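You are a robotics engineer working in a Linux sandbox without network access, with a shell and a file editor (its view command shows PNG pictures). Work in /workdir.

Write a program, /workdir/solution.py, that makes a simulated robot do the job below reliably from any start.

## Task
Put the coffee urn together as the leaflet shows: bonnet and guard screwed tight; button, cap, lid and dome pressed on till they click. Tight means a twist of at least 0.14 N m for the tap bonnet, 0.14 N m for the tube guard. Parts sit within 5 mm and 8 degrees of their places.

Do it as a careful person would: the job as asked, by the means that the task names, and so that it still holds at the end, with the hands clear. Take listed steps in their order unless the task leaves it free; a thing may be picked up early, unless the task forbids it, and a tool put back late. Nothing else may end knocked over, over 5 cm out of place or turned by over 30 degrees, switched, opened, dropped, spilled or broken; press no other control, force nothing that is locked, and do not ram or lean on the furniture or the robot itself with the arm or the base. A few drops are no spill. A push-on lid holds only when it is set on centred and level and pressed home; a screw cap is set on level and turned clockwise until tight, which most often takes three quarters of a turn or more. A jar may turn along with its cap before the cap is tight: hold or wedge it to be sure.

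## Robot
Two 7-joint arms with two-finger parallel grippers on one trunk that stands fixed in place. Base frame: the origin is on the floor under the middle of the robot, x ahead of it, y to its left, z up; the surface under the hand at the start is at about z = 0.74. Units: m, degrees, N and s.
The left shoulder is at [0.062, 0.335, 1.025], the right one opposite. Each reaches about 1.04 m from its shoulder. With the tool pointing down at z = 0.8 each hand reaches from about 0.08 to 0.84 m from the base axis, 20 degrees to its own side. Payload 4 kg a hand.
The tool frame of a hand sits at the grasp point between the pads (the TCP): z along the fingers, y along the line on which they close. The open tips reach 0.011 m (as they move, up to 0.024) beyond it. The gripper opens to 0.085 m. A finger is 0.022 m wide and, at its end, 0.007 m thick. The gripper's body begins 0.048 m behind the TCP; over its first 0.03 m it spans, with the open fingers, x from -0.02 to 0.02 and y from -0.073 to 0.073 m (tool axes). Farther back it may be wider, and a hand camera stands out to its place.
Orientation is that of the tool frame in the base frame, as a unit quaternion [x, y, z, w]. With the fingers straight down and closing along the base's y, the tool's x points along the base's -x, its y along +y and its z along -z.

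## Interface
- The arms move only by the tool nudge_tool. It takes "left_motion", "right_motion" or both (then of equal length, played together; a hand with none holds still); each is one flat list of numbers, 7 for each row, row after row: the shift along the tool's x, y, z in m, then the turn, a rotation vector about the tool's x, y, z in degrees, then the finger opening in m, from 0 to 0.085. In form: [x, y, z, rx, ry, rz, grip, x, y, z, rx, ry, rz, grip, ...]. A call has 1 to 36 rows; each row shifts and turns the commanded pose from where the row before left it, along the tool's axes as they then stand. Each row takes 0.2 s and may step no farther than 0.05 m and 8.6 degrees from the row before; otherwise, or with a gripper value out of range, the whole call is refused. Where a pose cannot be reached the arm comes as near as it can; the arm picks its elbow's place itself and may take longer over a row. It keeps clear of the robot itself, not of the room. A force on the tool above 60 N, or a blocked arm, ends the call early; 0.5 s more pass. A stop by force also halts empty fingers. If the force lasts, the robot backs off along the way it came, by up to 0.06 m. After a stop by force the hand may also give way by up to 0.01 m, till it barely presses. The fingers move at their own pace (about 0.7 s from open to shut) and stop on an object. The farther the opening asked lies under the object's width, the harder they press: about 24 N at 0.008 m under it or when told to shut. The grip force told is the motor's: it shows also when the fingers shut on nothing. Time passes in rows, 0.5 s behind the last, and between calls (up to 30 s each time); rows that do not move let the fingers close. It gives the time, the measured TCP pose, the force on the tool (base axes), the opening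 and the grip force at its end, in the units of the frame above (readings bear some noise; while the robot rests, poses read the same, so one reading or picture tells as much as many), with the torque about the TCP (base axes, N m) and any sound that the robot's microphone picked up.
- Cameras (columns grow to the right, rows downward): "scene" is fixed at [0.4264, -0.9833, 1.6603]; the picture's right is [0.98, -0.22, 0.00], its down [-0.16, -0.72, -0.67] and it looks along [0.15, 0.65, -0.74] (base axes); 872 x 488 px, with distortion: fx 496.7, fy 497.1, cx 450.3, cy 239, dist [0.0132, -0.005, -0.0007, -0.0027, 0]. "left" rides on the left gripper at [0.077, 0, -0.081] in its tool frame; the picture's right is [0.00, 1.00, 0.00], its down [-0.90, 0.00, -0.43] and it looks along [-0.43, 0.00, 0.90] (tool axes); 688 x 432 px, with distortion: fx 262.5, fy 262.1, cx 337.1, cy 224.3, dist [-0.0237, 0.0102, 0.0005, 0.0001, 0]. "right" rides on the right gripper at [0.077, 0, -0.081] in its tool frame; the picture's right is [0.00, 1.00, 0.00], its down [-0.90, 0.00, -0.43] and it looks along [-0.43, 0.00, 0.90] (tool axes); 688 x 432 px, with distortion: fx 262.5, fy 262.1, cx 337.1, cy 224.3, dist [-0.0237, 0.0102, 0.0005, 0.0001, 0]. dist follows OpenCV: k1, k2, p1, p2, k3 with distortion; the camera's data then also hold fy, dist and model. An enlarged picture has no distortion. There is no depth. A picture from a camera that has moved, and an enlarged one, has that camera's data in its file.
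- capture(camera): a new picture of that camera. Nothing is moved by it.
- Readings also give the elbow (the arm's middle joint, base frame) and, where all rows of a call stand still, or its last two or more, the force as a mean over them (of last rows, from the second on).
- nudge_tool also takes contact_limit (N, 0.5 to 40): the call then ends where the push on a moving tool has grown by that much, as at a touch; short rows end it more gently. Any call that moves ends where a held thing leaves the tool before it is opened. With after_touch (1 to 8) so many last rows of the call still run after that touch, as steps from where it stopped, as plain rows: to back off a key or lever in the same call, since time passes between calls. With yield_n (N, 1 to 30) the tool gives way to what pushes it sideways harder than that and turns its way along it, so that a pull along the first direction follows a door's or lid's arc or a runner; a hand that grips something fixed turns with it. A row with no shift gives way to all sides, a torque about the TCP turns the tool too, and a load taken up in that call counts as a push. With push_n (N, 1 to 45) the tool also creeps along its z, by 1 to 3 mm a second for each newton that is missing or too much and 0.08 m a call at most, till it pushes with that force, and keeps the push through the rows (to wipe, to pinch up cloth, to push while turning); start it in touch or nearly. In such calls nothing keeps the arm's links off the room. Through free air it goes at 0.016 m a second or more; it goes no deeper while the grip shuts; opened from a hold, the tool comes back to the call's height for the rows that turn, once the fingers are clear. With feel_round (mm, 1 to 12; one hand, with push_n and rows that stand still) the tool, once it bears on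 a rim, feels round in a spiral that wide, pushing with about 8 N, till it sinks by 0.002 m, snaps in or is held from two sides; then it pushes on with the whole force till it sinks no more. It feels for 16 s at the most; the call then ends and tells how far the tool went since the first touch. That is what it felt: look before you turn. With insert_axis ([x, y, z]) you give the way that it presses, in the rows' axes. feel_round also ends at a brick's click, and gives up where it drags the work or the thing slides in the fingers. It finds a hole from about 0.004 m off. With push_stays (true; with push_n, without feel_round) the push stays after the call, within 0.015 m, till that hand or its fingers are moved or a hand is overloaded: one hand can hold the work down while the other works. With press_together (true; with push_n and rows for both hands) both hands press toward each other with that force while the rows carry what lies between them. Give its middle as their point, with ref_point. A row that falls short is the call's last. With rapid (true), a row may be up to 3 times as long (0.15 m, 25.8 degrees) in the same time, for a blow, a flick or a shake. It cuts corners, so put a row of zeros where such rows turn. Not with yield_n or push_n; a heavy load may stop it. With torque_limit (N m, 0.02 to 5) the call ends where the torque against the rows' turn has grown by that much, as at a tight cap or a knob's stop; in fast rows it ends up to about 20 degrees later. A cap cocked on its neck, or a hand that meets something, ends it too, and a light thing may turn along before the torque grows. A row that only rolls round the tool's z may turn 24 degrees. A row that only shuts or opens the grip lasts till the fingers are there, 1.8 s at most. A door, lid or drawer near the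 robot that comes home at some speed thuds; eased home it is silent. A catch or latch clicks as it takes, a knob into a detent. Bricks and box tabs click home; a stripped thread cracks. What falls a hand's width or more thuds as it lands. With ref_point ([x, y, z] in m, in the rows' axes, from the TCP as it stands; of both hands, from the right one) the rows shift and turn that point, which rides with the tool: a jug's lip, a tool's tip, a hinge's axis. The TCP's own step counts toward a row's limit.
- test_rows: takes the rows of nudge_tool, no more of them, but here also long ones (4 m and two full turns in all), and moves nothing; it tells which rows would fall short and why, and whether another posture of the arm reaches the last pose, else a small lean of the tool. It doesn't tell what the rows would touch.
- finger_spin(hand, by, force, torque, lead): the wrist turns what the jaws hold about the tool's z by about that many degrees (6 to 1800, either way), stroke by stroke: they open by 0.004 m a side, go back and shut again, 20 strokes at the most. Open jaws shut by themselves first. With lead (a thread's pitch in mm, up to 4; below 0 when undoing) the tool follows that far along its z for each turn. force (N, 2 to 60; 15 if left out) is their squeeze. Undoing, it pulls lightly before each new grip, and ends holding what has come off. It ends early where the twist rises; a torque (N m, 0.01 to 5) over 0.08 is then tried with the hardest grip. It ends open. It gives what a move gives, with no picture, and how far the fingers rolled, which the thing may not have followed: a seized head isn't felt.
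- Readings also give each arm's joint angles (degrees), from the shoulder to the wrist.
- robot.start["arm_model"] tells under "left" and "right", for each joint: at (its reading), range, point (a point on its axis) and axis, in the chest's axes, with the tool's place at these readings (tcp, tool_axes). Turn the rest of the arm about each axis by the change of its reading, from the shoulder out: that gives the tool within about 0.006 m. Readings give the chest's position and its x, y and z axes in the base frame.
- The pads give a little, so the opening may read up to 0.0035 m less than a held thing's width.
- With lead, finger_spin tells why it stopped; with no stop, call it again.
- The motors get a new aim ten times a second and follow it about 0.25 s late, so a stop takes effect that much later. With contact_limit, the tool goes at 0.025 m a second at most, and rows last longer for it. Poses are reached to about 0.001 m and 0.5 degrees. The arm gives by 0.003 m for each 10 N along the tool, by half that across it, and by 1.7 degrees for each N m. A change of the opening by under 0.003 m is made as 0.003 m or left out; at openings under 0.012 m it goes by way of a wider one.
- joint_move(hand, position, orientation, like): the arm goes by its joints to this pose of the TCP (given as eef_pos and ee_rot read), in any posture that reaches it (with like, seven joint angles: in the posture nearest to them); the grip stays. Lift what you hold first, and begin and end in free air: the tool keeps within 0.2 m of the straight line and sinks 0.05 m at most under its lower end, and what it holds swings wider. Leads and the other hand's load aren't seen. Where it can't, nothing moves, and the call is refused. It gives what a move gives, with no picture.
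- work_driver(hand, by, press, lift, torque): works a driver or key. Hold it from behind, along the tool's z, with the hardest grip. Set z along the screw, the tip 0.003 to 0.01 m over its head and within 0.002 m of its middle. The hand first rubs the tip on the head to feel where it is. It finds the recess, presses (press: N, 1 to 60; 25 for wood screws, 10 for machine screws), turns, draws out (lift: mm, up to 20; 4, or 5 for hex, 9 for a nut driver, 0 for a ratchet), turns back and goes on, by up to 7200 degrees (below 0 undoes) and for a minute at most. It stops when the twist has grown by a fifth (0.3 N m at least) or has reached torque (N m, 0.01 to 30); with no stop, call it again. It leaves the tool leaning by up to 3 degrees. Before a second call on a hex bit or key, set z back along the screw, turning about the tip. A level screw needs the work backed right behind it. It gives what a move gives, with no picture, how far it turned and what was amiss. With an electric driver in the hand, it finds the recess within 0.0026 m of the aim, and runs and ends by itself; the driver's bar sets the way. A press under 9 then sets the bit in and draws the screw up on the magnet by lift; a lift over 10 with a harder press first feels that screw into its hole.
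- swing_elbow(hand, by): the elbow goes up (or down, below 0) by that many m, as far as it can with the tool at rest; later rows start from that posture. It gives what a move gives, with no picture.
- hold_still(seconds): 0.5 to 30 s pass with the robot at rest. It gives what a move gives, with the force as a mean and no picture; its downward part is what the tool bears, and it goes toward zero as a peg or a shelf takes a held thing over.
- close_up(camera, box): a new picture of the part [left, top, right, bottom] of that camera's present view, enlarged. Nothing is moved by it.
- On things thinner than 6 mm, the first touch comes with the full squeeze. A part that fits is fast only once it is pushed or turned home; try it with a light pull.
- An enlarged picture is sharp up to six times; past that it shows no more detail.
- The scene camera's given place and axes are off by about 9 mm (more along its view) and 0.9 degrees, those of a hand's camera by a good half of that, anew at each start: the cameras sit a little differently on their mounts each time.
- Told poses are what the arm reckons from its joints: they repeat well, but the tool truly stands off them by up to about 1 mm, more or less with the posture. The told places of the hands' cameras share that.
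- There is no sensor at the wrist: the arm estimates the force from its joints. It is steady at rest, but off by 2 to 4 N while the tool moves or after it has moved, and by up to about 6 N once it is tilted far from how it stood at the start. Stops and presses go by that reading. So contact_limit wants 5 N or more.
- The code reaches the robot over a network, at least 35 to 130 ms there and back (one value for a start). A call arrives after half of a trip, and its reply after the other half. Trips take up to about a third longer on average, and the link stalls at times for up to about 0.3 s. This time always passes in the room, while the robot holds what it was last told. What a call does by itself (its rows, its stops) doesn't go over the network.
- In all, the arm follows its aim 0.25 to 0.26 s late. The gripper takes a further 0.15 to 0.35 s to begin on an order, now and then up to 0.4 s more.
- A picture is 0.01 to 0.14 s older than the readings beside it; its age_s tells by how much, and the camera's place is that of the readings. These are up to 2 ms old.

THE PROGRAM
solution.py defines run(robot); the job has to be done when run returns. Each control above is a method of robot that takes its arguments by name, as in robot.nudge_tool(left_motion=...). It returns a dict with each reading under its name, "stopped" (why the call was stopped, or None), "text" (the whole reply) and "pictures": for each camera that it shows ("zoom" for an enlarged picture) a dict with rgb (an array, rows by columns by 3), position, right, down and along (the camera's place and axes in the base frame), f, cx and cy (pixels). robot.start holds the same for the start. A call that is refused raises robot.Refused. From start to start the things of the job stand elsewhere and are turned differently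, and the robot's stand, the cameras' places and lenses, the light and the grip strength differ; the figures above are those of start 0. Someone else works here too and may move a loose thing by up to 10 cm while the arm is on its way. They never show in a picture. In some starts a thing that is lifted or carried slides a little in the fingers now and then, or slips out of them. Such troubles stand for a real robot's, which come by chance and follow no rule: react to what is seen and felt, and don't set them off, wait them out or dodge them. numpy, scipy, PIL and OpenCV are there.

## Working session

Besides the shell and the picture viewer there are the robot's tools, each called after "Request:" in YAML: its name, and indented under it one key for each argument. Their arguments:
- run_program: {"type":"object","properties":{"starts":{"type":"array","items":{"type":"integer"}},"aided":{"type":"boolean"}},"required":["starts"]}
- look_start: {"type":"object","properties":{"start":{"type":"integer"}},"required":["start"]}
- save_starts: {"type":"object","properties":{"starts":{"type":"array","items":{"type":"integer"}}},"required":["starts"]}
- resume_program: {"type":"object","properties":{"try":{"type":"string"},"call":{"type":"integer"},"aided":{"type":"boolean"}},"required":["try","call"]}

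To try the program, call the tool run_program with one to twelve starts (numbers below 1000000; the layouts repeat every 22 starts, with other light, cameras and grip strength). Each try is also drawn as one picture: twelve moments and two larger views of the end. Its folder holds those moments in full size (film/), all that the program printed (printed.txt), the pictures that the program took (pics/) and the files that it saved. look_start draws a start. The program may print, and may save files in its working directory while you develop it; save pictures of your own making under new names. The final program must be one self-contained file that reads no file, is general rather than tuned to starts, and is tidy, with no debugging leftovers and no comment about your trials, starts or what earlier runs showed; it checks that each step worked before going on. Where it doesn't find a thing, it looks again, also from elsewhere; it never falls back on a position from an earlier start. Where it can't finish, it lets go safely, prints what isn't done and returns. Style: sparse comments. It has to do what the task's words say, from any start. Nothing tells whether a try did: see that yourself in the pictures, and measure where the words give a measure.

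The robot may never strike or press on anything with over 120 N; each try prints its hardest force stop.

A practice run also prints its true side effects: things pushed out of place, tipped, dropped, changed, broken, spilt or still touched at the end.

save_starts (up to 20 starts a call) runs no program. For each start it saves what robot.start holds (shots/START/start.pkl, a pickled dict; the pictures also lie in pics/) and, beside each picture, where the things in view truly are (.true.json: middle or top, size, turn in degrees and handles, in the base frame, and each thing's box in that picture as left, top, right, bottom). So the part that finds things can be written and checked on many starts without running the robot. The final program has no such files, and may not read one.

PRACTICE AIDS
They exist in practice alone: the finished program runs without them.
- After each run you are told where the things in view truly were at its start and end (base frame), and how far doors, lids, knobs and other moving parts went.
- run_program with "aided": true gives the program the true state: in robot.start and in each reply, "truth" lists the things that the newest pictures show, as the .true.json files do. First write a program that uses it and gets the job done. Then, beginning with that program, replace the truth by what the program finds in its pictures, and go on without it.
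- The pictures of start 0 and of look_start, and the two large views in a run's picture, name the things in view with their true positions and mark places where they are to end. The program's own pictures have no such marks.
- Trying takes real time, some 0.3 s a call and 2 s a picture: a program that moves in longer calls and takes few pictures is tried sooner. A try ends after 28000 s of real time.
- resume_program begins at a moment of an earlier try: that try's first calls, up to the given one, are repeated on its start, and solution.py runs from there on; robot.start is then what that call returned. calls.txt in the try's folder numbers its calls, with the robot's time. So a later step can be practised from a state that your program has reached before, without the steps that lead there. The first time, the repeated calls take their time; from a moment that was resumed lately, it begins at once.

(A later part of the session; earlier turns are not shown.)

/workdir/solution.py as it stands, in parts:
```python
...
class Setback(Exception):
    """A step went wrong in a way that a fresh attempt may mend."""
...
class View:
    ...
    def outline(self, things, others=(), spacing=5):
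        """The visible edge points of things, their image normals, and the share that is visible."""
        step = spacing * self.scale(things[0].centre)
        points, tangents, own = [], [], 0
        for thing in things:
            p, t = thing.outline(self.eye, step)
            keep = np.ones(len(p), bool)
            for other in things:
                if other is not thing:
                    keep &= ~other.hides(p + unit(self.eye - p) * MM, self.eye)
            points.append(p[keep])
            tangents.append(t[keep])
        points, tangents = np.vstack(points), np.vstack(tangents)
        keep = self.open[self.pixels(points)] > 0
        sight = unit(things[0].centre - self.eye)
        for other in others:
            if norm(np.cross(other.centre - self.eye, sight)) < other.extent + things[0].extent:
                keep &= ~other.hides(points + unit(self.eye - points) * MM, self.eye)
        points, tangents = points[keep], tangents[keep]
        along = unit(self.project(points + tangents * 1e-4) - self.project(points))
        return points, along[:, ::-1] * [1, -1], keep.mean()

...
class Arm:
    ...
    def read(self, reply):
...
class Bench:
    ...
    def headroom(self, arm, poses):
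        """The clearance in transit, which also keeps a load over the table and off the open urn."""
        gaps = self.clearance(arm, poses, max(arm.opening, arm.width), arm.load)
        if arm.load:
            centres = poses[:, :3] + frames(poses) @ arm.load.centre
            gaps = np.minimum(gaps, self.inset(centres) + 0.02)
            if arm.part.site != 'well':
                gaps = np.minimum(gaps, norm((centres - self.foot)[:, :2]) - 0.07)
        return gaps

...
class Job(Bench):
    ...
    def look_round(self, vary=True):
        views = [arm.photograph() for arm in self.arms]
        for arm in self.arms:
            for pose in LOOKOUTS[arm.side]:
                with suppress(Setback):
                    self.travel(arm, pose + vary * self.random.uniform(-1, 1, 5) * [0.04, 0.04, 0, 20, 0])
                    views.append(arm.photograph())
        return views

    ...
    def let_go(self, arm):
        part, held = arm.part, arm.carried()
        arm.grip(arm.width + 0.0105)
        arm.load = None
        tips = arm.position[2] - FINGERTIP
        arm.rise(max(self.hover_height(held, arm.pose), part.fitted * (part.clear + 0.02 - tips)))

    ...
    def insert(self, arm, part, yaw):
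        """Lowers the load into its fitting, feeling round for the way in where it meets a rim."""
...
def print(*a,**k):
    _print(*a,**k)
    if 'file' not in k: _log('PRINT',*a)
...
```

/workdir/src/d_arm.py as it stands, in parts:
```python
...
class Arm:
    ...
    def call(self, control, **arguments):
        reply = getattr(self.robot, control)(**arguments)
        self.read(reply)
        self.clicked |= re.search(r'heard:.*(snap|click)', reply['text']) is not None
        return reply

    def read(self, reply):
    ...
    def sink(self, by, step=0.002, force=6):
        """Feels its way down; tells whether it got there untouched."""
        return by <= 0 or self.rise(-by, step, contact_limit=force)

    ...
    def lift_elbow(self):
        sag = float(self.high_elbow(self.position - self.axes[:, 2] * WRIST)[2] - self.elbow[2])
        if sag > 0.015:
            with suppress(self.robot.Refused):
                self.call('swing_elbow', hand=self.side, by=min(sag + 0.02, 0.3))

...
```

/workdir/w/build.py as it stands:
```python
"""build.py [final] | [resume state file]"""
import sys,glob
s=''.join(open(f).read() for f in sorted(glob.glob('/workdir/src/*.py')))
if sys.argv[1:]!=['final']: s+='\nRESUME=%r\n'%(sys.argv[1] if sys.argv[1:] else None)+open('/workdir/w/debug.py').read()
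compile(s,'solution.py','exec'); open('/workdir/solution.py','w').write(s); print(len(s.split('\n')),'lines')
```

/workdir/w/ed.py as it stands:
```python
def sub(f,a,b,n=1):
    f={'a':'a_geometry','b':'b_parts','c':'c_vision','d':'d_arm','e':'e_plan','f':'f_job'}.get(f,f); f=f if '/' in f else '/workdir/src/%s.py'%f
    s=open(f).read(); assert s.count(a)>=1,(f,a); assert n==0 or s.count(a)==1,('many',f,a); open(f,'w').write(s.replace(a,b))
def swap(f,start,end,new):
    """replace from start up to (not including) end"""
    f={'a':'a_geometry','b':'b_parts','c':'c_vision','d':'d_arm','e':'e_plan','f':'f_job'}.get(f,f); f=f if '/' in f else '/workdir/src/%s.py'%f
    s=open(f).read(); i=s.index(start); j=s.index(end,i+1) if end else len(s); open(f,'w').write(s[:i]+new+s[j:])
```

Request:
run_program:
  starts: [80,81,82,83,84,85,88,89]
  aided: true

```text
start 80: the program ran to its end; ended at 1024 s after 619 calls; force stops 0; side effects: none; picture: runs/036_start80/film.png
truly, at the start (base frame, m): urn body middle [0.589, -0.233, 0.842], turned 178.0 degrees; tap plunger middle [0.602, -0.416, 0.765], turned -31.0 degrees; sight tube middle [0.51, -0.411, 0.787], turned -78.0 degrees; pump stem middle [0.37, -0.376, 0.804], turned -133.0 degrees; spacer sleeve middle [0.618, -0.53, 0.75], turned -44.0 degrees; coffee basket middle [0.795, -0.042, 0.76], turned 98.0 degrees; spreader plate middle [0.831, 0.195, 0.749], turned -57.0 degrees; tap bonnet middle [0.677, -0.408, 0.747], turned -74.0 degrees; tap button middle [0.383, -0.232, 0.749], turned -16.0 degrees; tube guard middle [0.596, -0.604, 0.752], turned 91.0 degrees; guard cap middle [0.507, -0.551, 0.747], turned -113.0 degrees; urn lid middle [0.492, 0.179, 0.76], turned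 -105.0 degrees; lid dome middle [0.482, 0.015, 0.754], turned 110.0 degrees; tube holder middle [0.51, -0.411, 0.751], turned -78.0 degrees
truly, at the end (base frame, m): urn body middle [0.587, -0.226, 0.842], turned 178.0 degrees; sight tube middle [0.589, -0.167, 0.878], turned 83.0 degrees; pump stem middle [0.585, -0.279, 0.872], turned -120.0 degrees; coffee basket middle [0.585, -0.279, 0.901], turned 36.0 degrees; spreader plate middle [0.585, -0.279, 0.93], turned -180.0 degrees; tap bonnet middle [0.592, -0.107, 0.843], turned 27.0 degrees; tap button middle [0.592, -0.107, 0.867], turned -26.0 degrees; tube guard middle [0.589, -0.167, 0.88], turned 3.0 degrees; guard cap middle [0.589, -0.167, 0.924], turned 52.0 degrees; urn lid middle [0.584, -0.279, 0.958], turned -150.0 degrees; lid dome middle [0.584, -0.279, 0.983], turned 77.0 degrees; tube holder middle [0.508, -0.401, 0.751], turned -80.0 degrees
Trying again: the fingers missed the guard.
Trying again: the guard is not where it was.
Trying again: the cap slipped out of the fingers.
Trying again: the cap slipped out of the fingers.
The urn is together.
calls 619, robot time 1024, cpu 97, mem 378 MB

start 81: the program ran to its end; ended at 848 s after 538 calls; force stops 0; side effects: none; picture: runs/036_start81/film.png
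truly, at the start (base frame, m): urn body middle [0.646, -0.146, 0.842], turned -91.0 degrees; tap plunger middle [0.437, -0.199, 0.765], turned -66.0 degrees; sight tube middle [0.568, -0.392, 0.787], turned -72.0 degrees; pump stem middle [0.587, -0.314, 0.804], turned -164.0 degrees; spacer sleeve middle [0.48, -0.449, 0.75], turned -36.0 degrees; coffee basket middle [0.528, 0.061, 0.76], turned -123.0 degrees; spreader plate middle [0.726, 0.262, 0.749], turned 100.0 degrees; tap bonnet middle [0.697, -0.555, 0.747], turned -20.0 degrees; tap button middle [0.721, -0.373, 0.749], turned 123.0 degrees; tube guard middle [0.437, -0.282, 0.752], turned 115.0 degrees; guard cap middle [0.369, -0.15, 0.747], turned 125.0 degrees; urn lid middle [0.486, 0.299, 0.76], turned 103.0 degrees; lid dome middle [0.392, 0.001, 0.754], turned -155.0 degrees; tube holder middle [0.568, -0.392, 0.751], turned -72.0 degrees
truly, at the end (base frame, m): urn body middle [0.644, -0.146, 0.842], turned -91.0 degrees; tap plunger middle [0.526, -0.143, 0.843], turned -18.0 degrees; sight tube middle [0.585, -0.145, 0.878], turned -61.0 degrees; pump stem middle [0.698, -0.148, 0.872], turned 149.0 degrees; spacer sleeve middle [0.698, -0.149, 0.871], turned -90.0 degrees; coffee basket middle [0.697, -0.148, 0.901], turned -178.0 degrees; spreader plate middle [0.697, -0.148, 0.93], turned 14.0 degrees; tap bonnet middle [0.526, -0.144, 0.843], turned -23.0 degrees; tap button middle [0.526, -0.143, 0.867], turned 149.0 degrees; tube guard middle [0.586, -0.145, 0.88], turned -71.0 degrees; guard cap middle [0.586, -0.145, 0.924], turned 116.0 degrees; urn lid middle [0.697, -0.148, 0.958], turned 25.0 degrees; lid dome middle [0.697, -0.148, 0.983], turned -94.0 degrees; tube holder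 middle [0.568, -0.392, 0.751], turned -72.0 degrees
The urn is together.
calls 538, robot time 848, cpu 77, mem 384 MB

start 82: the program ran to its end; ended at 831 s after 516 calls; force stops 0; side effects: none; picture: runs/036_start82/film.png
truly, at the start (base frame, m): urn body middle [0.612, -0.005, 0.842], turned -89.0 degrees; tap plunger middle [0.661, -0.313, 0.765], turned 174.0 degrees; sight tube middle [0.6, -0.33, 0.787], turned -69.0 degrees; pump stem middle [0.775, -0.167, 0.804], turned 67.0 degrees; spacer sleeve middle [0.448, -0.306, 0.75], turned 75.0 degrees; coffee basket middle [0.664, 0.204, 0.76], turned -11.0 degrees; spreader plate middle [0.765, 0.405, 0.749], turned -101.0 degrees; tap bonnet middle [0.528, -0.33, 0.747], turned 10.0 degrees; tap button middle [0.694, -0.157, 0.749], turned 67.0 degrees; tube guard middle [0.414, -0.181, 0.752], turned 39.0 degrees; guard cap middle [0.758, -0.266, 0.747], turned -118.0 degrees; urn lid middle [0.553, 0.406, 0.76], turned 48.0 degrees; lid dome middle [0.544, 0.166, 0.754], turned 128.0 degrees; tube holder middle [0.6, -0.33, 0.751], turned -69.0 degrees
truly, at the end (base frame, m): urn body middle [0.607, -0.009, 0.842], turned -88.0 degrees; tap plunger middle [0.488, -0.012, 0.843], turned -152.0 degrees; sight tube middle [0.548, -0.01, 0.878], turned -51.0 degrees; coffee basket middle [0.661, -0.008, 0.901], turned -55.0 degrees; spreader plate middle [0.66, -0.008, 0.93], turned -140.0 degrees; tap bonnet middle [0.488, -0.012, 0.843], turned 51.0 degrees; tap button middle [0.488, -0.012, 0.867], turned -151.0 degrees; tube guard middle [0.548, -0.01, 0.88], turned 131.0 degrees; guard cap middle [0.548, -0.01, 0.924], turned -90.0 degrees; urn lid middle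 [0.66, -0.007, 0.958], turned 85.0 degrees; lid dome middle [0.66, -0.007, 0.983], turned 43.0 degrees; tube holder middle [0.6, -0.33, 0.751], turned -69.0 degrees
The urn is together.
calls 516, robot time 831, cpu 74, mem 375 MB

start 83: the program ran to its end; ended at 960 s after 641 calls; force stops 0; side effects: none; picture: runs/036_start83/film.png
truly, at the start (base frame, m): urn body middle [0.737, -0.173, 0.842], turned 84.0 degrees; tap plunger middle [0.579, -0.635, 0.765], turned 145.0 degrees; sight tube middle [0.566, -0.436, 0.787], turned -106.0 degrees; pump stem middle [0.695, -0.349, 0.804], turned 84.0 degrees; spacer sleeve middle [0.537, -0.269, 0.75], turned 138.0 degrees; coffee basket middle [0.493, -0.033, 0.76], turned 0.0 degrees; spreader plate middle [0.737, 0.109, 0.749], turned 101.0 degrees; tap bonnet middle [0.497, -0.331, 0.747], turned -57.0 degrees; tap button middle [0.73, -0.53, 0.749], turned -113.0 degrees; tube guard middle [0.561, -0.54, 0.752], turned -122.0 degrees; guard cap middle [0.49, -0.483, 0.747], turned -113.0 degrees; urn lid middle [0.503, 0.195, 0.76], turned -26.0 degrees; lid dome middle [0.541, -0.203, 0.754], turned 11.0 degrees; tube holder middle [0.566, -0.436, 0.751], turned -106.0 degrees
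truly, at the end (base frame, m): urn body middle [0.716, -0.173, 0.842], turned 81.0 degrees; sight tube middle [0.774, -0.183, 0.878], turned -166.0 degrees; pump stem middle [0.663, -0.164, 0.872], turned 86.0 degrees; spacer sleeve middle [0.663, -0.165, 0.871], turned -161.0 degrees; coffee basket middle [0.663, -0.165, 0.901], turned -18.0 degrees; spreader plate middle [0.664, -0.164, 0.93], turned 84.0 degrees; tap bonnet middle [0.833, -0.192, 0.843], turned -108.0 degrees; tap button middle [0.833, -0.192, 0.867], turned -124.0 degrees; tube guard middle [0.774, -0.183, 0.88], turned -77.0 degrees; guard cap middle [0.774, -0.183, 0.924], turned -156.0 degrees; urn lid middle [0.663, -0.165, 0.958], turned -76.0 degrees; lid dome middle [0.663, -0.165, 0.983], turned -19.0 degrees; tube holder middle [0.566, -0.436, 0.751], turned -106.0 degrees
The urn is together.
calls 641, robot time 960, cpu 79, mem 382 MB

start 84: the program ran to its end; ended at 864 s after 512 calls; force stops 0; side effects: none; picture: runs/036_start84/film.png
truly, at the start (base frame, m): urn body middle [0.63, -0.15, 0.842], turned -90.0 degrees; tap plunger middle [0.518, -0.45, 0.765], turned -5.0 degrees; sight tube middle [0.716, -0.397, 0.787], turned -117.0 degrees; pump stem middle [0.613, -0.369, 0.804], turned -93.0 degrees; spacer sleeve middle [0.754, -0.322, 0.75], turned 34.0 degrees; coffee basket middle [0.73, 0.061, 0.76], turned -173.0 degrees; spreader plate middle [0.759, 0.246, 0.749], turned -78.0 degrees; tap bonnet middle [0.597, -0.292, 0.747], turned -49.0 degrees; tap button middle [0.567, -0.541, 0.749], turned -140.0 degrees; tube guard middle [0.45, -0.514, 0.752], turned 153.0 degrees; guard cap middle [0.709, -0.507, 0.747], turned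 149.0 degrees; urn lid middle [0.503, 0.104, 0.76], turned -31.0 degrees; lid dome middle [0.437, -0.247, 0.754], turned -5.0 degrees; tube holder middle [0.716, -0.397, 0.751], turned -117.0 degrees
truly, at the end (base frame, m): urn body middle [0.621, -0.152, 0.842], turned -94.0 degrees; tap plunger middle [0.503, -0.144, 0.843], turned 43.0 degrees; sight tube middle [0.563, -0.148, 0.878], turned -109.0 degrees; pump stem middle [0.675, -0.156, 0.872], turned -73.0 degrees; coffee basket middle [0.675, -0.156, 0.901], turned -157.0 degrees; spreader plate middle [0.674, -0.156, 0.93], turned -169.0 degrees; tap bonnet middle [0.503, -0.144, 0.843], turned 3.0 degrees; tap button middle [0.503, -0.144, 0.867], turned -98.0 degrees; tube guard middle [0.563, -0.148, 0.88], turned -87.0 degrees; guard cap middle [0.563, -0.148, 0.924], turned -175.0 degrees; urn lid middle [0.675, -0.156, 0.958], turned -74.0 degrees; lid dome middle [0.675, -0.156, 0.983], turned -107.0 degrees
The urn is together.
calls 512, robot time 864, cpu 78, mem 387 MB

start 85: the program ran to its end; ended at 860 s after 549 calls; force stops 0; side effects: none; picture: runs/036_start85/film.png
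truly, at the start (base frame, m): urn body middle [0.613, -0.151, 0.842], turned 84.0 degrees; tap plunger middle [0.833, -0.207, 0.765], turned 72.0 degrees; sight tube middle [0.669, -0.523, 0.787], turned -100.0 degrees; pump stem middle [0.648, -0.612, 0.804], turned 111.0 degrees; spacer sleeve middle [0.583, -0.342, 0.75], turned -13.0 degrees; coffee basket middle [0.762, 0.061, 0.76], turned -94.0 degrees; spreader plate middle [0.749, 0.264, 0.749], turned -34.0 degrees; tap bonnet middle [0.665, -0.392, 0.747], turned -90.0 degrees; tap button middle [0.508, -0.298, 0.749], turned 134.0 degrees; tube guard middle [0.78, -0.436, 0.752], turned 128.0 degrees; guard cap middle [0.5, -0.546, 0.747], turned 124.0 degrees; urn lid middle [0.544, 0.159, 0.76], turned -83.0 degrees; lid dome middle [0.521, -0.368, 0.754], turned -113.0 degrees
truly, at the end (base frame, m): urn body middle [0.615, -0.15, 0.842], turned 84.0 degrees; sight tube middle [0.673, -0.155, 0.878], turned -81.0 degrees; pump stem middle [0.562, -0.145, 0.872], turned 157.0 degrees; coffee basket middle [0.563, -0.145, 0.901], turned -131.0 degrees; spreader plate middle [0.562, -0.145, 0.93], turned -67.0 degrees; tap bonnet middle [0.733, -0.162, 0.843], turned -109.0 degrees; tap button middle [0.733, -0.162, 0.867], turned 63.0 degrees; tube guard middle [0.673, -0.156, 0.88], turned 17.0 degrees; guard cap middle [0.673, -0.156, 0.924], turned 163.0 degrees; urn lid middle [0.562, -0.145, 0.958], turned -110.0 degrees; lid dome middle [0.562, -0.145, 0.983], turned -88.0 degrees
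Trying again: the plunger slipped out of the fingers.
Trying again: the guard slipped out of the fingers.
Trying again: the spreader is not where it was.
The urn is together.
calls 549, robot time 860, cpu 82, mem 384 MB

start 88: the program ran to its end; ended at 844 s after 521 calls; force stops 0; side effects: none; picture: runs/036_start88/film.png
truly, at the start (base frame, m): urn body middle [0.642, -0.22, 0.842], turned 96.0 degrees; tap plunger middle [0.48, 0.033, 0.765], turned -32.0 degrees; sight tube middle [0.742, -0.58, 0.787], turned -103.0 degrees; pump stem middle [0.545, -0.441, 0.804], turned 113.0 degrees; spacer sleeve middle [0.526, -0.592, 0.75], turned 69.0 degrees; coffee basket middle [0.711, 0.008, 0.76], turned -75.0 degrees; spreader plate middle [0.751, 0.188, 0.749], turned 33.0 degrees; tap bonnet middle [0.659, -0.413, 0.747], turned -20.0 degrees; tap button middle [0.518, -0.501, 0.749], turned 1.0 degrees; tube guard middle [0.429, -0.183, 0.752], turned 114.0 degrees; guard cap middle [0.425, -0.385, 0.747], turned 116.0 degrees; urn lid middle [0.51, 0.166, 0.76], turned 11.0 degrees; lid dome middle [0.531, -0.017, 0.754], turned 85.0 degrees; tube holder middle [0.742, -0.58, 0.751], turned -103.0 degrees
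truly, at the end (base frame, m): urn body middle [0.644, -0.219, 0.842], turned 94.0 degrees; tap plunger middle [0.763, -0.21, 0.843], turned -124.0 degrees; sight tube middle [0.703, -0.214, 0.878], turned -73.0 degrees; pump stem middle [0.591, -0.222, 0.872], turned 137.0 degrees; coffee basket middle [0.591, -0.223, 0.901], turned -92.0 degrees; spreader plate middle [0.591, -0.223, 0.93], turned 68.0 degrees; tap bonnet middle [0.762, -0.21, 0.843], turned 41.0 degrees; tap button middle [0.763, -0.21, 0.867], turned -29.0 degrees; tube guard middle [0.703, -0.214, 0.88], turned 55.0 degrees; guard cap middle [0.703, -0.214, 0.924], turned 29.0 degrees; urn lid middle [0.591, -0.223, 0.958], turned -27.0 degrees; lid dome middle [0.591, -0.223, 0.983], turned 63.0 degrees
The urn is together.
calls 521, robot time 844, cpu 70, mem 371 MB

start 89: the program ran to its end; ended at 1003 s after 608 calls; force stops 0; side effects: none; picture: runs/036_start89/film.png
truly, at the start (base frame, m): urn body middle [0.686, -0.174, 0.842], turned -83.0 degrees; tap plunger middle [0.754, -0.346, 0.765], turned 158.0 degrees; sight tube middle [0.603, -0.343, 0.787], turned -104.0 degrees; pump stem middle [0.501, -0.365, 0.804], turned 14.0 degrees; spacer sleeve middle [0.707, -0.366, 0.75], turned 68.0 degrees; coffee basket middle [0.674, 0.106, 0.76], turned -102.0 degrees; spreader plate middle [0.923, 0.215, 0.749], turned 113.0 degrees; tap bonnet middle [0.624, -0.457, 0.747], turned 44.0 degrees; tap button middle [0.476, -0.187, 0.749], turned -148.0 degrees; tube guard middle [0.522, 0.04, 0.752], turned 176.0 degrees; guard cap middle [0.683, -0.432, 0.747], turned 123.0 degrees; urn lid middle [0.613, 0.353, 0.76], turned -44.0 degrees;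 lid dome middle [0.653, -0.017, 0.754], turned 62.0 degrees; tube holder middle [0.603, -0.343, 0.751], turned -104.0 degrees
truly, at the end (base frame, m): urn body middle [0.685, -0.175, 0.842], turned -83.0 degrees; tap plunger middle [0.567, -0.189, 0.843], turned 174.0 degrees; sight tube middle [0.627, -0.181, 0.878], turned -89.0 degrees; pump stem middle [0.737, -0.169, 0.872], turned 92.0 degrees; spacer sleeve middle [0.737, -0.169, 0.871], turned 74.0 degrees; coffee basket middle [0.736, -0.168, 0.901], turned -143.0 degrees; spreader plate middle [0.737, -0.168, 0.93], turned 112.0 degrees; tap bonnet middle [0.567, -0.189, 0.843], turned 105.0 degrees; tap button middle [0.567, -0.189, 0.867], turned -137.0 degrees; tube guard middle [0.626, -0.182, 0.88], turned -112.0 degrees; guard cap middle [0.626, -0.182, 0.924], turned 147.0 degrees; urn lid middle [0.738, -0.169, 0.958], turned -123.0 degrees; lid dome middle [0.738, -0.169, 0.983], turned 92.0 degrees; tube holder middle [0.603, -0.343, 0.751], turned -104.0 degrees
Trying again: the lid slipped out of the fingers.
Trying again: the fingers missed the dome.
Trying again: the dome is not where it was.
The urn is together.
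calls 608, robot time 1002, cpu 88, mem 385 MB
```

```bash
cd /workdir && grep -n "TRUTH moved\|PRINT" runs/036_start80/log.txt | cut -c1-200; echo; grep -n "fingers missed" -B14 -A6 runs/036_start80/log.txt | cut -c1-200; echo; grep -n "fingers missed" -B14 -A6 runs/036_start89/log.txt | cut -c1-200
```

```text
289:212 t374    TRUTH moved tube guard [ 596. -604.   12.] 91.0 92 -> [ 650. -643.   12.] 178.0 92
291:213 t374    TRUTH moved tube guard [ 650. -643.   12.] 178.0 92 -> [ 670. -665.   12.] 172.0 92
299:219 t383 PRINT Trying again: the fingers missed the guard.
308:221 t385 PRINT Trying again: the guard is not where it was.
505:368 t657    TRUTH moved tube holder [ 510. -411.   11.] -78.0 0 -> [ 509. -407.   11.] -84.0 0
508:369 t658 PRINT Trying again: the cap slipped out of the fingers.
534:388 t688    TRUTH moved tube holder [ 509. -407.   11.] -84.0 0 -> [ 508. -401.   11.] -80.0 0
537:389 t690 PRINT Trying again: the cap slipped out of the fingers.
676:475 t823    TRUTH moved spacer sleeve [ 583. -279.  140.] -20.0 0 -> [ 584. -278.  131.] -23.0 0
903:619 t1024 PRINT The urn is together.

285-211 t370   fit fits/031_guard_locate q0.22 shift [ 3.8 13.8 -0.3] turn 0.0
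286-211 t370   fit fits/032_guard_locate q0.55 shift [-2.3 -0.  -0.7] turn 2.7
287-211 t370   fit fits/033_guard_locate q0.31 shift [ 3.8 15.7 -0.4] turn 0.0
288-211 t370 < locate err [-1.8 -0.   0.4] tilt 91.6/92 cpu2.2
289-212 t374    TRUTH moved tube guard [ 596. -604.   12.] 91.0 92 -> [ 650. -643.   12.] 178.0 92
290-212 t374     . r  2  [ 592.9 -556.9   73. ] [ 90.3 -30. ] F [ 1.9  1.  -0.7] Tz-0.20 T7-0.12 w34.5   
291-213 t374    TRUTH moved tube guard [ 650. -643.   12.] 178.0 92 -> [ 670. -665.   12.] 172.0 92
292-213 t374     . r  2  [ 593.7 -557.9   71.3] [ 90.3 -29.9] F [1.5 1.7 0.7] Tz-0.11 T7+0.03 w34.5   
293-214 t376     . r  2  [ 593.7 -556.4   73. ] [ 90.3 -29.9] F [1.9 1.4 0.3] Tz-0.11 T7-0.04 w34.5   
294-215 t376     . r  2  [ 593.7 -556.6   72.5] [ 90.3 -29.9] F [ 2.3  1.1 -0.7] Tz-0.17 T7-0.06 w34.5   
295-216 t379     . r  9 c6 [ 593.9 -557.6   28.5] [ 90.3 -29.9] F [2.3 1.1 0.3] Tz-0.10 T7+0.06 w34.5   
296-217 t380     . r  1  [ 593.8 -557.5   28.5] [ 90.3 -29.9] F [2.3 1.1 0.3] Tz-0.10 T7+0.06 w12.5   
297-218 t382     . r  1  [ 593.8 -557.5   28.5] [ 90.3 -29.9] F [2.3 1.1 0.2] Tz-0.09 T7+0.07 w34.5   
298-219 t383     . r  4  [ 593.6 -557.    72.1] [ 90.3 -29.9] F [ 2.   1.1 -0.1] Tz-0.30 T7-0.07 w34.5   
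299:219 t383 PRINT Trying again: the fingers missed the guard.
300-219 t383 > pick guard
301-219 t383 > plan guard
302-219 t383 < plan right [ 90.4 -30. ] [ 460. -650.    0.] [66.6 60. ] cpu1.2
303-220 t385     . r  2  [ 593.2 -557.6  121.7] [ 90.2 -29.8] F [ 2.1  1.5 -0.8] Tz-0.29 T7-0.07 w34.5   
304-220 t385 > locate right guard
305-221 t385   fit fits/034_guard_locate q0.04 shift [-9.9 -3.9  0.1] turn 0.0

768-531 t882     . r  6  [648.7 -15.9  76.7] [-16.5  19.9] F [-3.7  0.3 -0.7] Tz-0.22 T7-0.19 w39.6  q42,53,14 
769-531 t882 > locate right dome
770-532 t882   fit fits/087_dome_locate q0.75 shift [ 0.2 -0.2 -0.1] turn 0.0
771-532 t882   fit fits/088_dome_locate q0.21 shift [ 0.8 -2.2 -0. ] turn 2.7
772-532 t882   fit fits/089_dome_locate q0.36 shift [-1.3  0.7 -0.8] turn 1.3
773-532 t882   fit fits/090_dome_locate q0.35 shift [ 0.2 -0.2 -0. ] turn 1.0
774-532 t882   fit fits/091_dome_locate q0.37 shift [-0.1 -0.1  0.6] turn 0.0
775-532 t882 < locate err [-0.8  0.2  0. ] tilt 0.0/0 cpu4.1
776-533 t887     . r  1  [648.7 -16.1  76.9] [-16.5  19.9] F [-3.6  0.3 -0.5] Tz-0.22 T7-0.19 w39.6   
777-534 t890    TRUTH moved lid dome [653. -17.  14.] 62.0 0 -> [732. -48.  14.] 75.0 0
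778-534 t890     . r  9 c6 [649.  -16.1  37. ] [-16.6  19.9] F [-0.5  0.8  1.2] Tz-0.15 T7-0.09 w39.6   
779-535 t891     . r  1  [649.  -16.1  37. ] [-16.6  19.9] F [-0.6  0.9  1.2] Tz-0.17 T7-0.11 w19.6   
780-536 t892     . r  1  [649.  -16.2  37. ] [-16.6  19.9] F [-0.5  0.8  1.2] Tz-0.15 T7-0.09 w40.5   
781-537 t894     . r  4  [649.1 -15.8  76.9] [-16.5  19.9] F [-2.2  0.6 -1.2] Tz-0.10 T7-0.09 w40.5   
782:537 t894 PRINT Trying again: the fingers missed the dome.
783-537 t894 > pick dome
784-537 t894 > plan dome
785-537 t894 < plan right [-16.7  20. ] None [13.8 20. ] cpu0.2
786-538 t895     . r  1  [649.  -16.   76.6] [-16.6  19.9] F [-2.2  0.6 -1. ] Tz-0.10 T7-0.09 w40.5   
787-538 t895 > locate right dome
788-539 t895   fit fits/092_dome_locate q0.04 shift [ 0.  -0.4  0. ] turn 0.0
```

View /workdir/runs/036_start80/film.png

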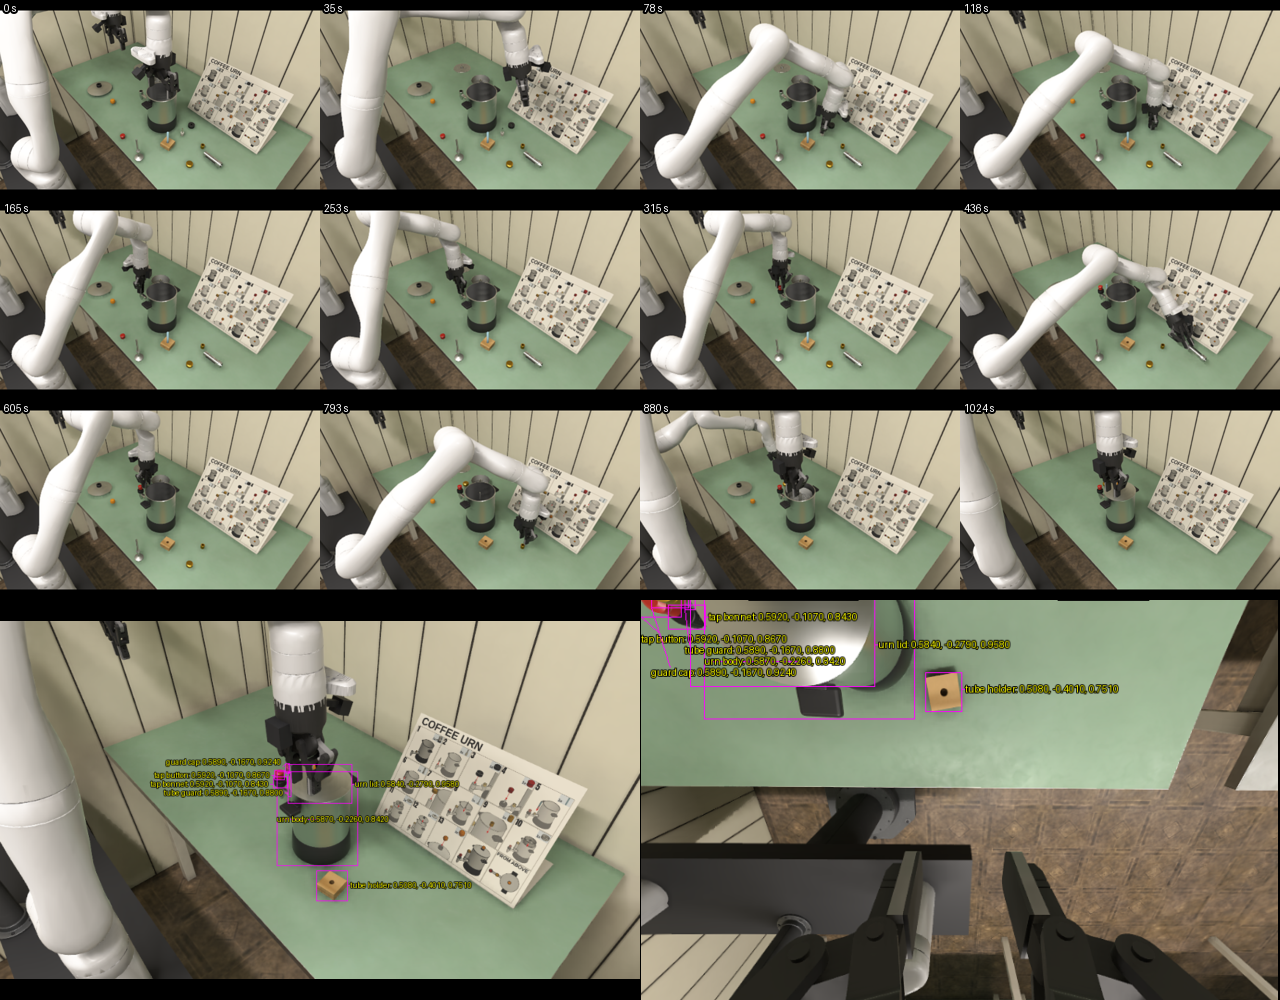

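```bash
cd /workdir && for r in runs/02[4-9]_* runs/03*_*; do printf "%s: " $(basename $r); grep -v "^calls" $r/printed.txt | sed 's/Trying again: //; s/ out of the fingers//; s/the //g' | tr '\n' ' ' | cut -c1-230; echo; done
```

```text
024_start25: basket slipped. The urn is together. 

024_start27: The urn is together. 

024_start28: bonnet is not where it was. The urn is together. 

024_start29: no hand can bring guard to urn. no hand can bring guard to urn. stem slipped. fingers missed stem. fingers missed stem. fingers missed stem. fingers missed stem. fingers missed stem. fingers missed stem. fingers missed stem. finge

024_start30: The urn is together. 

024_start33: guard slipped. The urn is together. 

024_start34: The urn is together. 

024_start36: plunger is not where it was. plunger is not where it was. plunger is not where it was. no hand can bring plunger to urn. no hand can bring plunger to urn. no hand can bring plunger to urn. no hand can bring plunger to urn. no hand

025_start29: sight tube slipped. The urn is together. 

025_start31: The urn is together. 

025_start32: urn is not where it was. urn is not where it was. The urn is together. 

025_start35: The urn is together. 

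025_start36: urn is not where it was. urn is not where it was. urn is not where it was. urn is not where it was. urn is not where it was. urn is not where it was. spreader slipped. The urn is together. 

025_start37: sleeve slipped. lid is not where it was. lid slipped. The urn is together. 

025_start38: fingers missed button. button is not where it was. basket slipped. The urn is together. 

025_start39: The urn is together. 

026_start40: bonnet is not where it was. no hand can bring bonnet to urn. no hand can bring bonnet to urn. no hand can bring bonnet to urn. no hand can bring bonnet to urn. no hand can bring bonnet to urn. no hand can bring bonnet to urn. no h

026_start41: The urn is together. 

026_start44: lid slipped. The urn is together. 

026_start45: fingers missed button. button is not where it was. The urn is together. 

026_start46: guard is not where it was. The urn is together. 

026_start47: cap is not where it was. spreader slipped. The urn is together. 

026_start48: The urn is together. 

026_start49: guard slipped. stem slipped. sleeve slipped. dome slipped. dome is not to be seen. dome is not to be seen. dome is not to be seen. dome is not to be seen. dome is not to be seen. dome is not to be seen. dome is not to be seen. dom

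027_start40: spreader slipped. spreader slipped. The urn is together. 

027_start49: sleeve slipped. sleeve slipped. The urn is together. 

027_start50: bonnet is not where it was. The urn is together. 

027_start51: The urn is together. 

027_start52: guard slipped. The urn is together. 

027_start53: The urn is together. 

027_start54: The urn is together. 

027_start55: button is not where it was. The urn is together. 


029_start52: 95.41074732852917 -92.08925267147083 6.0854497769726095 start yaw 6.1 T7 +0.09 grip 0.1 part-urn 22.0 0.88 urn -99.0 shut yaw 6.1 T7 +0.07 grip 27.9 part-urn 22.0 0.88 urn -99.0    cw T7 +0.17    cw T7 +0.26    cw T7 +0.31    cw T

030_start52: 95.41074732852917 -92.08925267147083 5 -8.43540651762467 0.2 shut  S10(-7) S9(-10) S14(-2) S14(-9) S9(-6) S8(-16) S9(-12) S11(-2) 0.2 free  -30(3) -30(-2) -30(0) -30(1) -30(1) -30(1) -30(-1) -30(-6) 0.25 shut  S10(-12) S11(-4) -30

031_start49: 119.55604080741756 -67.94395919258244 5 3.594502345879107 0.2 shut  S14(-7) S14(0) S12(-1) S14(6) S12(-9) S15(2) S9(-8) -30(-4) 0.2 free  -30(-2) -30(-8) -30(0) -30(0) -30(0) -30(0) -30(6) -30(2) 0.25 shut  -30(12) S15(5) -30(2) S

032_start56: FORCE drop plunger plunger slipped. FORCE room guard FORCE drop cap cap slipped. FORCE drop stem stem slipped. FORCE room sleeve FORCE drop basket basket slipped. FORCE drop spreader spreader slipped. FORCE drop lid right hand fal

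032_start57: FORCE room plunger plunger slipped. FORCE room bonnet FORCE room sight tube FORCE room guard guard is not where it was. FORCE room cap FORCE drop stem stem slipped. FORCE room basket FORCE drop spreader spreader slipped. FORCE dro

032_start58: FORCE room plunger plunger slipped. FORCE room button FORCE room sight tube FORCE room guard FORCE drop cap cap slipped. FORCE room stem FORCE room sleeve spreader slipped. FORCE drop spreader spreader slipped. FORCE room lid FORC

032_start59: FORCE room plunger FORCE room button FORCE room sight tube FORCE room guard FORCE room cap FORCE drop stem stem slipped. FORCE room sleeve FORCE room basket FORCE room spreader no hand can get at spreader. FORCE room lid no hand c

032_start60: FORCE drop plunger plunger slipped. FORCE drop bonnet bonnet slipped. button slipped. FORCE drop button button slipped. FORCE drop guard guard slipped. FORCE room cap FORCE room stem stem slipped. FORCE drop sleeve sleeve slipped.

032_start61: FORCE drop bonnet bonnet slipped. FORCE room button FORCE drop sight tube FORCE drop guard guard slipped. no hand can get at guard. guard is not where it was. guard is not where it was. no hand can get at guard. guard is not where

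032_start62: FORCE drop plunger plunger slipped. FORCE drop bonnet bonnet slipped. FORCE room button button is not where it was. FORCE drop sight tube right hand falls short of its place. FORCE room guard FORCE drop cap cap slipped. FORCE room

032_start63: plunger slipped. fingers missed plunger. fingers missed plunger. fingers missed plunger. fingers missed plunger. fingers missed plunger. fingers missed plunger. fingers missed plunger. fingers missed plunger. fingers missed plunge

033_start66: guard slipped. sleeve slipped. spreader slipped. dome is not where it was. dome does not click. dome does not click. dome does not click. dome does not click. dome does not click. right hand was held up on its way. urn is not wher

033_start67: sleeve is not where it was. The urn is together. 

033_start68: sight tube slipped. The urn is together. 

033_start69: fingers missed bonnet. bonnet is not where it was. spreader slipped. The urn is together. 

033_start70: The urn is together. 

033_start71: The urn is together. 

033_start72: The urn is together. 

033_start73: The urn is together. 

034_start74: FLIPPED bonnet 180.0 {'name': 'tap bonnet', 'centre': [0.515, -0.206, 0.747], 'size': [0.033, 0.033, 0.015], 'yaw': 136.0, 'tilt': 180, 'foot_top_z': [0.74, 0.755]} flip: button is not where it was FLIPPED button 180.0 {'name': 't

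034_start75: FLIPPED bonnet 180.0 {'name': 'tap bonnet', 'centre': [0.481, 0.104, 0.747], 'size': [0.033, 0.033, 0.015], 'yaw': 166.0, 'tilt': 180, 'foot_top_z': [0.74, 0.755]} flip: no grip on button is free flip: no grip on button is free fl

034_start76: flip: bonnet is not where it was flip: bonnet is not where it was flip: no hand can bring bonnet to urn flip: no hand can bring bonnet to urn FLIPPED bonnet 90.0 {'name': 'tap bonnet', 'centre': [0.492, 0.08, 0.757], 'size': [0.03

034_start77: FLIPPED bonnet 180.0 {'name': 'tap bonnet', 'centre': [0.491, 0.036, 0.748], 'size': [0.033, 0.033, 0.015], 'yaw': 171.0, 'tilt': 180, 'foot_top_z': [0.741, 0.756]} flip: button is not where it was FLIPPED button 180.0 {'name': 't

034_start78: flip: bonnet is not where it was flip: bonnet is not where it was flip: no hand can bring bonnet to urn flip: no hand can bring bonnet to urn FLIPPED bonnet 90.0 {'name': 'tap bonnet', 'centre': [0.496, 0.023, 0.757], 'size': [0.0

034_start79: flip: bonnet is not where it was flip: bonnet is not where it was flip: no hand can bring bonnet to urn flip: no hand can bring bonnet to urn FLIPPED bonnet 90.0 {'name': 'tap bonnet', 'centre': [0.507, -0.019, 0.757], 'size': [0.

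035_start74: FLIPPED plunger 90 90 FLIPPED button 180 180 button is not where it was. FLIPPED stem 98 98 FLIPPED dome 90 90 The urn is together. 

035_start75: FLIPPED plunger 90 90 FLIPPED bonnet 90 99 FLIPPED button 180 180 button is not where it was. button is not where it was. button is not where it was. FLIPPED stem 98 98 FLIPPED dome 180 180 The urn is together. 

035_start76: FLIPPED plunger 90 90 FLIPPED bonnet 90 99 FLIPPED cap 90 90 The urn is together. 

035_start77: FLIPPED plunger 90 90 FLIPPED bonnet 90 99 FLIPPED cap 90 90 FLIPPED stem 98 98 FLIPPED dome 180 180 The urn is together. 

035_start78: FLIPPED plunger 90 90 right hand finds no free way. FLIPPED bonnet 90 90 The urn is together. 

035_start79: FLIPPED plunger 90 90 right hand finds no free way. right hand finds no free way. FLIPPED bonnet 180 180 FLIPPED cap 90 90 FLIPPED stem 98 98 FLIPPED dome 90 90 The urn is together. 

036_start80: fingers missed guard. guard is not where it was. cap slipped. cap slipped. The urn is together. 

036_start81: The urn is together. 

036_start82: The urn is together. 

036_start83: The urn is together. 

036_start84: The urn is together. 

036_start85: plunger slipped. guard slipped. spreader is not where it was. The urn is together. 

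036_start88: The urn is together. 

036_start89: lid slipped. fingers missed dome. dome is not where it was. The urn is together. 
```

```bash
cd /workdir && grep -h "REFUSED" runs/*/log.txt | sed 's/^[0-9]* t[0-9]* //' | cut -c1-170 | sort | uniq -c | sort -rn | head; echo; grep -l "REFUSED nudge" runs/*/log.txt; echo; grep -l Traceback runs/*/log.txt runs/*/printed.txt; echo; grep -h -i "warning" runs/03[3-6]*/printed.txt | sort | uniq -c; echo; grep -c "held up" runs/0[23]*/printed.txt | grep -v ":0"
```

```text
runs/012_start4/log.txt
runs/028_start52/log.txt
runs/006_start4/printed.txt
runs/009_start4/printed.txt
runs/012_start4/printed.txt
runs/028_start52/printed.txt


runs/033_start66/printed.txt:1
```

```bash
cd /workdir && python3 w/build.py final && python3 - <<'E'
import ast,re
s=open('solution.py').read(); t=ast.parse(s)
defs=set()
for n in ast.walk(t):
    if isinstance(n,(ast.FunctionDef,ast.ClassDef)): defs.add(n.name)
for n in t.body:
    if isinstance(n,ast.Assign):
        for x in ast.walk(n):
            if isinstance(x,ast.Name) and isinstance(x.ctx,ast.Store): defs.add(x.id)
    if isinstance(n,(ast.Import,ast.ImportFrom)):
        for a in n.names: defs.add(a.asname or a.name)
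for n in ast.walk(t):
    if isinstance(n,ast.Attribute) and isinstance(n.ctx,ast.Store): defs.add(n.attr)
for d in sorted(defs):
    if len(re.findall(r'\b%s\b'%d,s))<2: print('unused',d)
# unused locals
for f in ast.walk(t):
    if isinstance(f,ast.FunctionDef):
        st={x.id for x in ast.walk(f) if isinstance(x,ast.Name) and isinstance(x.ctx,ast.Store)}|{a.arg for a in f.args.args}
        ld={x.id for x in ast.walk(f) if isinstance(x,ast.Name) and isinstance(x.ctx,ast.Load)}
        u=st-ld-{'_','self'}
        if u: print(f.name,u)
print(max(map(len,s.split('\n'))))
print([l for l in s.split('\n') if '#' in l and '----' not in l])
E
```

```text
1701 lines
outline {'own'}
120
['        if self.width > 0.009:  # a rod is only ever taken by its shaft', "# Centre and spread of log(R/G), log(B/G) and log(G), each relative to the table's.", '        weight *= np.where(2 * facing * normals[:, 2] > toward[:, 2:], 1, 0.15)  # else it mirrors the table', '        costs += self.random.uniform(0, 0.4 * max(part.setbacks - 1, 0), len(costs))  # vary what keeps failing', 'TIGHT = 0.2  # N m, with a margin for the coarse torque reading', "            need = 0.56 if part.name in ('plunger', 'dome') else 0.43  # these two resemble their empty fittings"]
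```

```bash
cd /workdir && python3 - <<'E'
exec(open('/workdir/w/ed.py').read())
sub('c',"points, tangents, own = [], [], 0","points, tangents = [], []")
sub('d',"""        reply = getattr(self.robot, control)(**arguments)
        self.read(reply)""","""        try:
            reply = getattr(self.robot, control)(**arguments)
        except self.robot.Refused as refusal:
            raise Setback(f'the {self.side} arm refuses a move ({refusal})') from refusal
        self.read(reply)""")
s=open('src/d_arm.py').read(); print(s.count('suppress(self.robot.Refused)')); open('src/d_arm.py','w').write(s.replace('suppress(self.robot.Refused)','suppress(Setback)'))
sub('f',"""            if arm.load:
                arm.sink(0.4, 0.005)
                self.let_go(arm)
""","""            if arm.load:
                with suppress(Setback):
                    arm.sink(0.4, 0.005)
                    self.let_go(arm)
""")
E
python3 w/build.py final && cp solution.py w/final_v1.py && grep -n -i "truth\|pickle\|open(\|debug\|RESUME" solution.py; awk 'length>120' solution.py; python3 -c "import sys; sys.path.insert(0,'.'); import solution; print('ok')"; rm -rf __pycache__; tail -32 solution.py
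```

```text
2
1705 lines
ok
        for _ in range(3):
            try:
                return self.survey()
            except Setback as setback:
                print(f'Looking again: {setback}.')
        raise Setback('the things on the table could not be made out')

    def withdraw(self):
        for arm in self.arms:
            if arm.load:
                with suppress(Setback):
                    self.set_down(arm, *self.lay_by(arm))
            if arm.load:
                with suppress(Setback):
                    arm.sink(0.4, 0.005)
                    self.let_go(arm)
        for arm in self.arms:
            with suppress(Setback):
                self.drive(arm, arm.park)


def run(robot):
    job = Job(robot)
    try:
        job.prepare()
        for part in job.parts:
            job.install(part)
    except (Setback, robot.Refused) as setback:
        print(f'Stopping: {setback}.')
    job.withdraw()
    undone = [part.name for part in job.parts if not part.done]
    print(f'Not done: {", ".join(undone)}.' if undone else 'The urn is together.')
```

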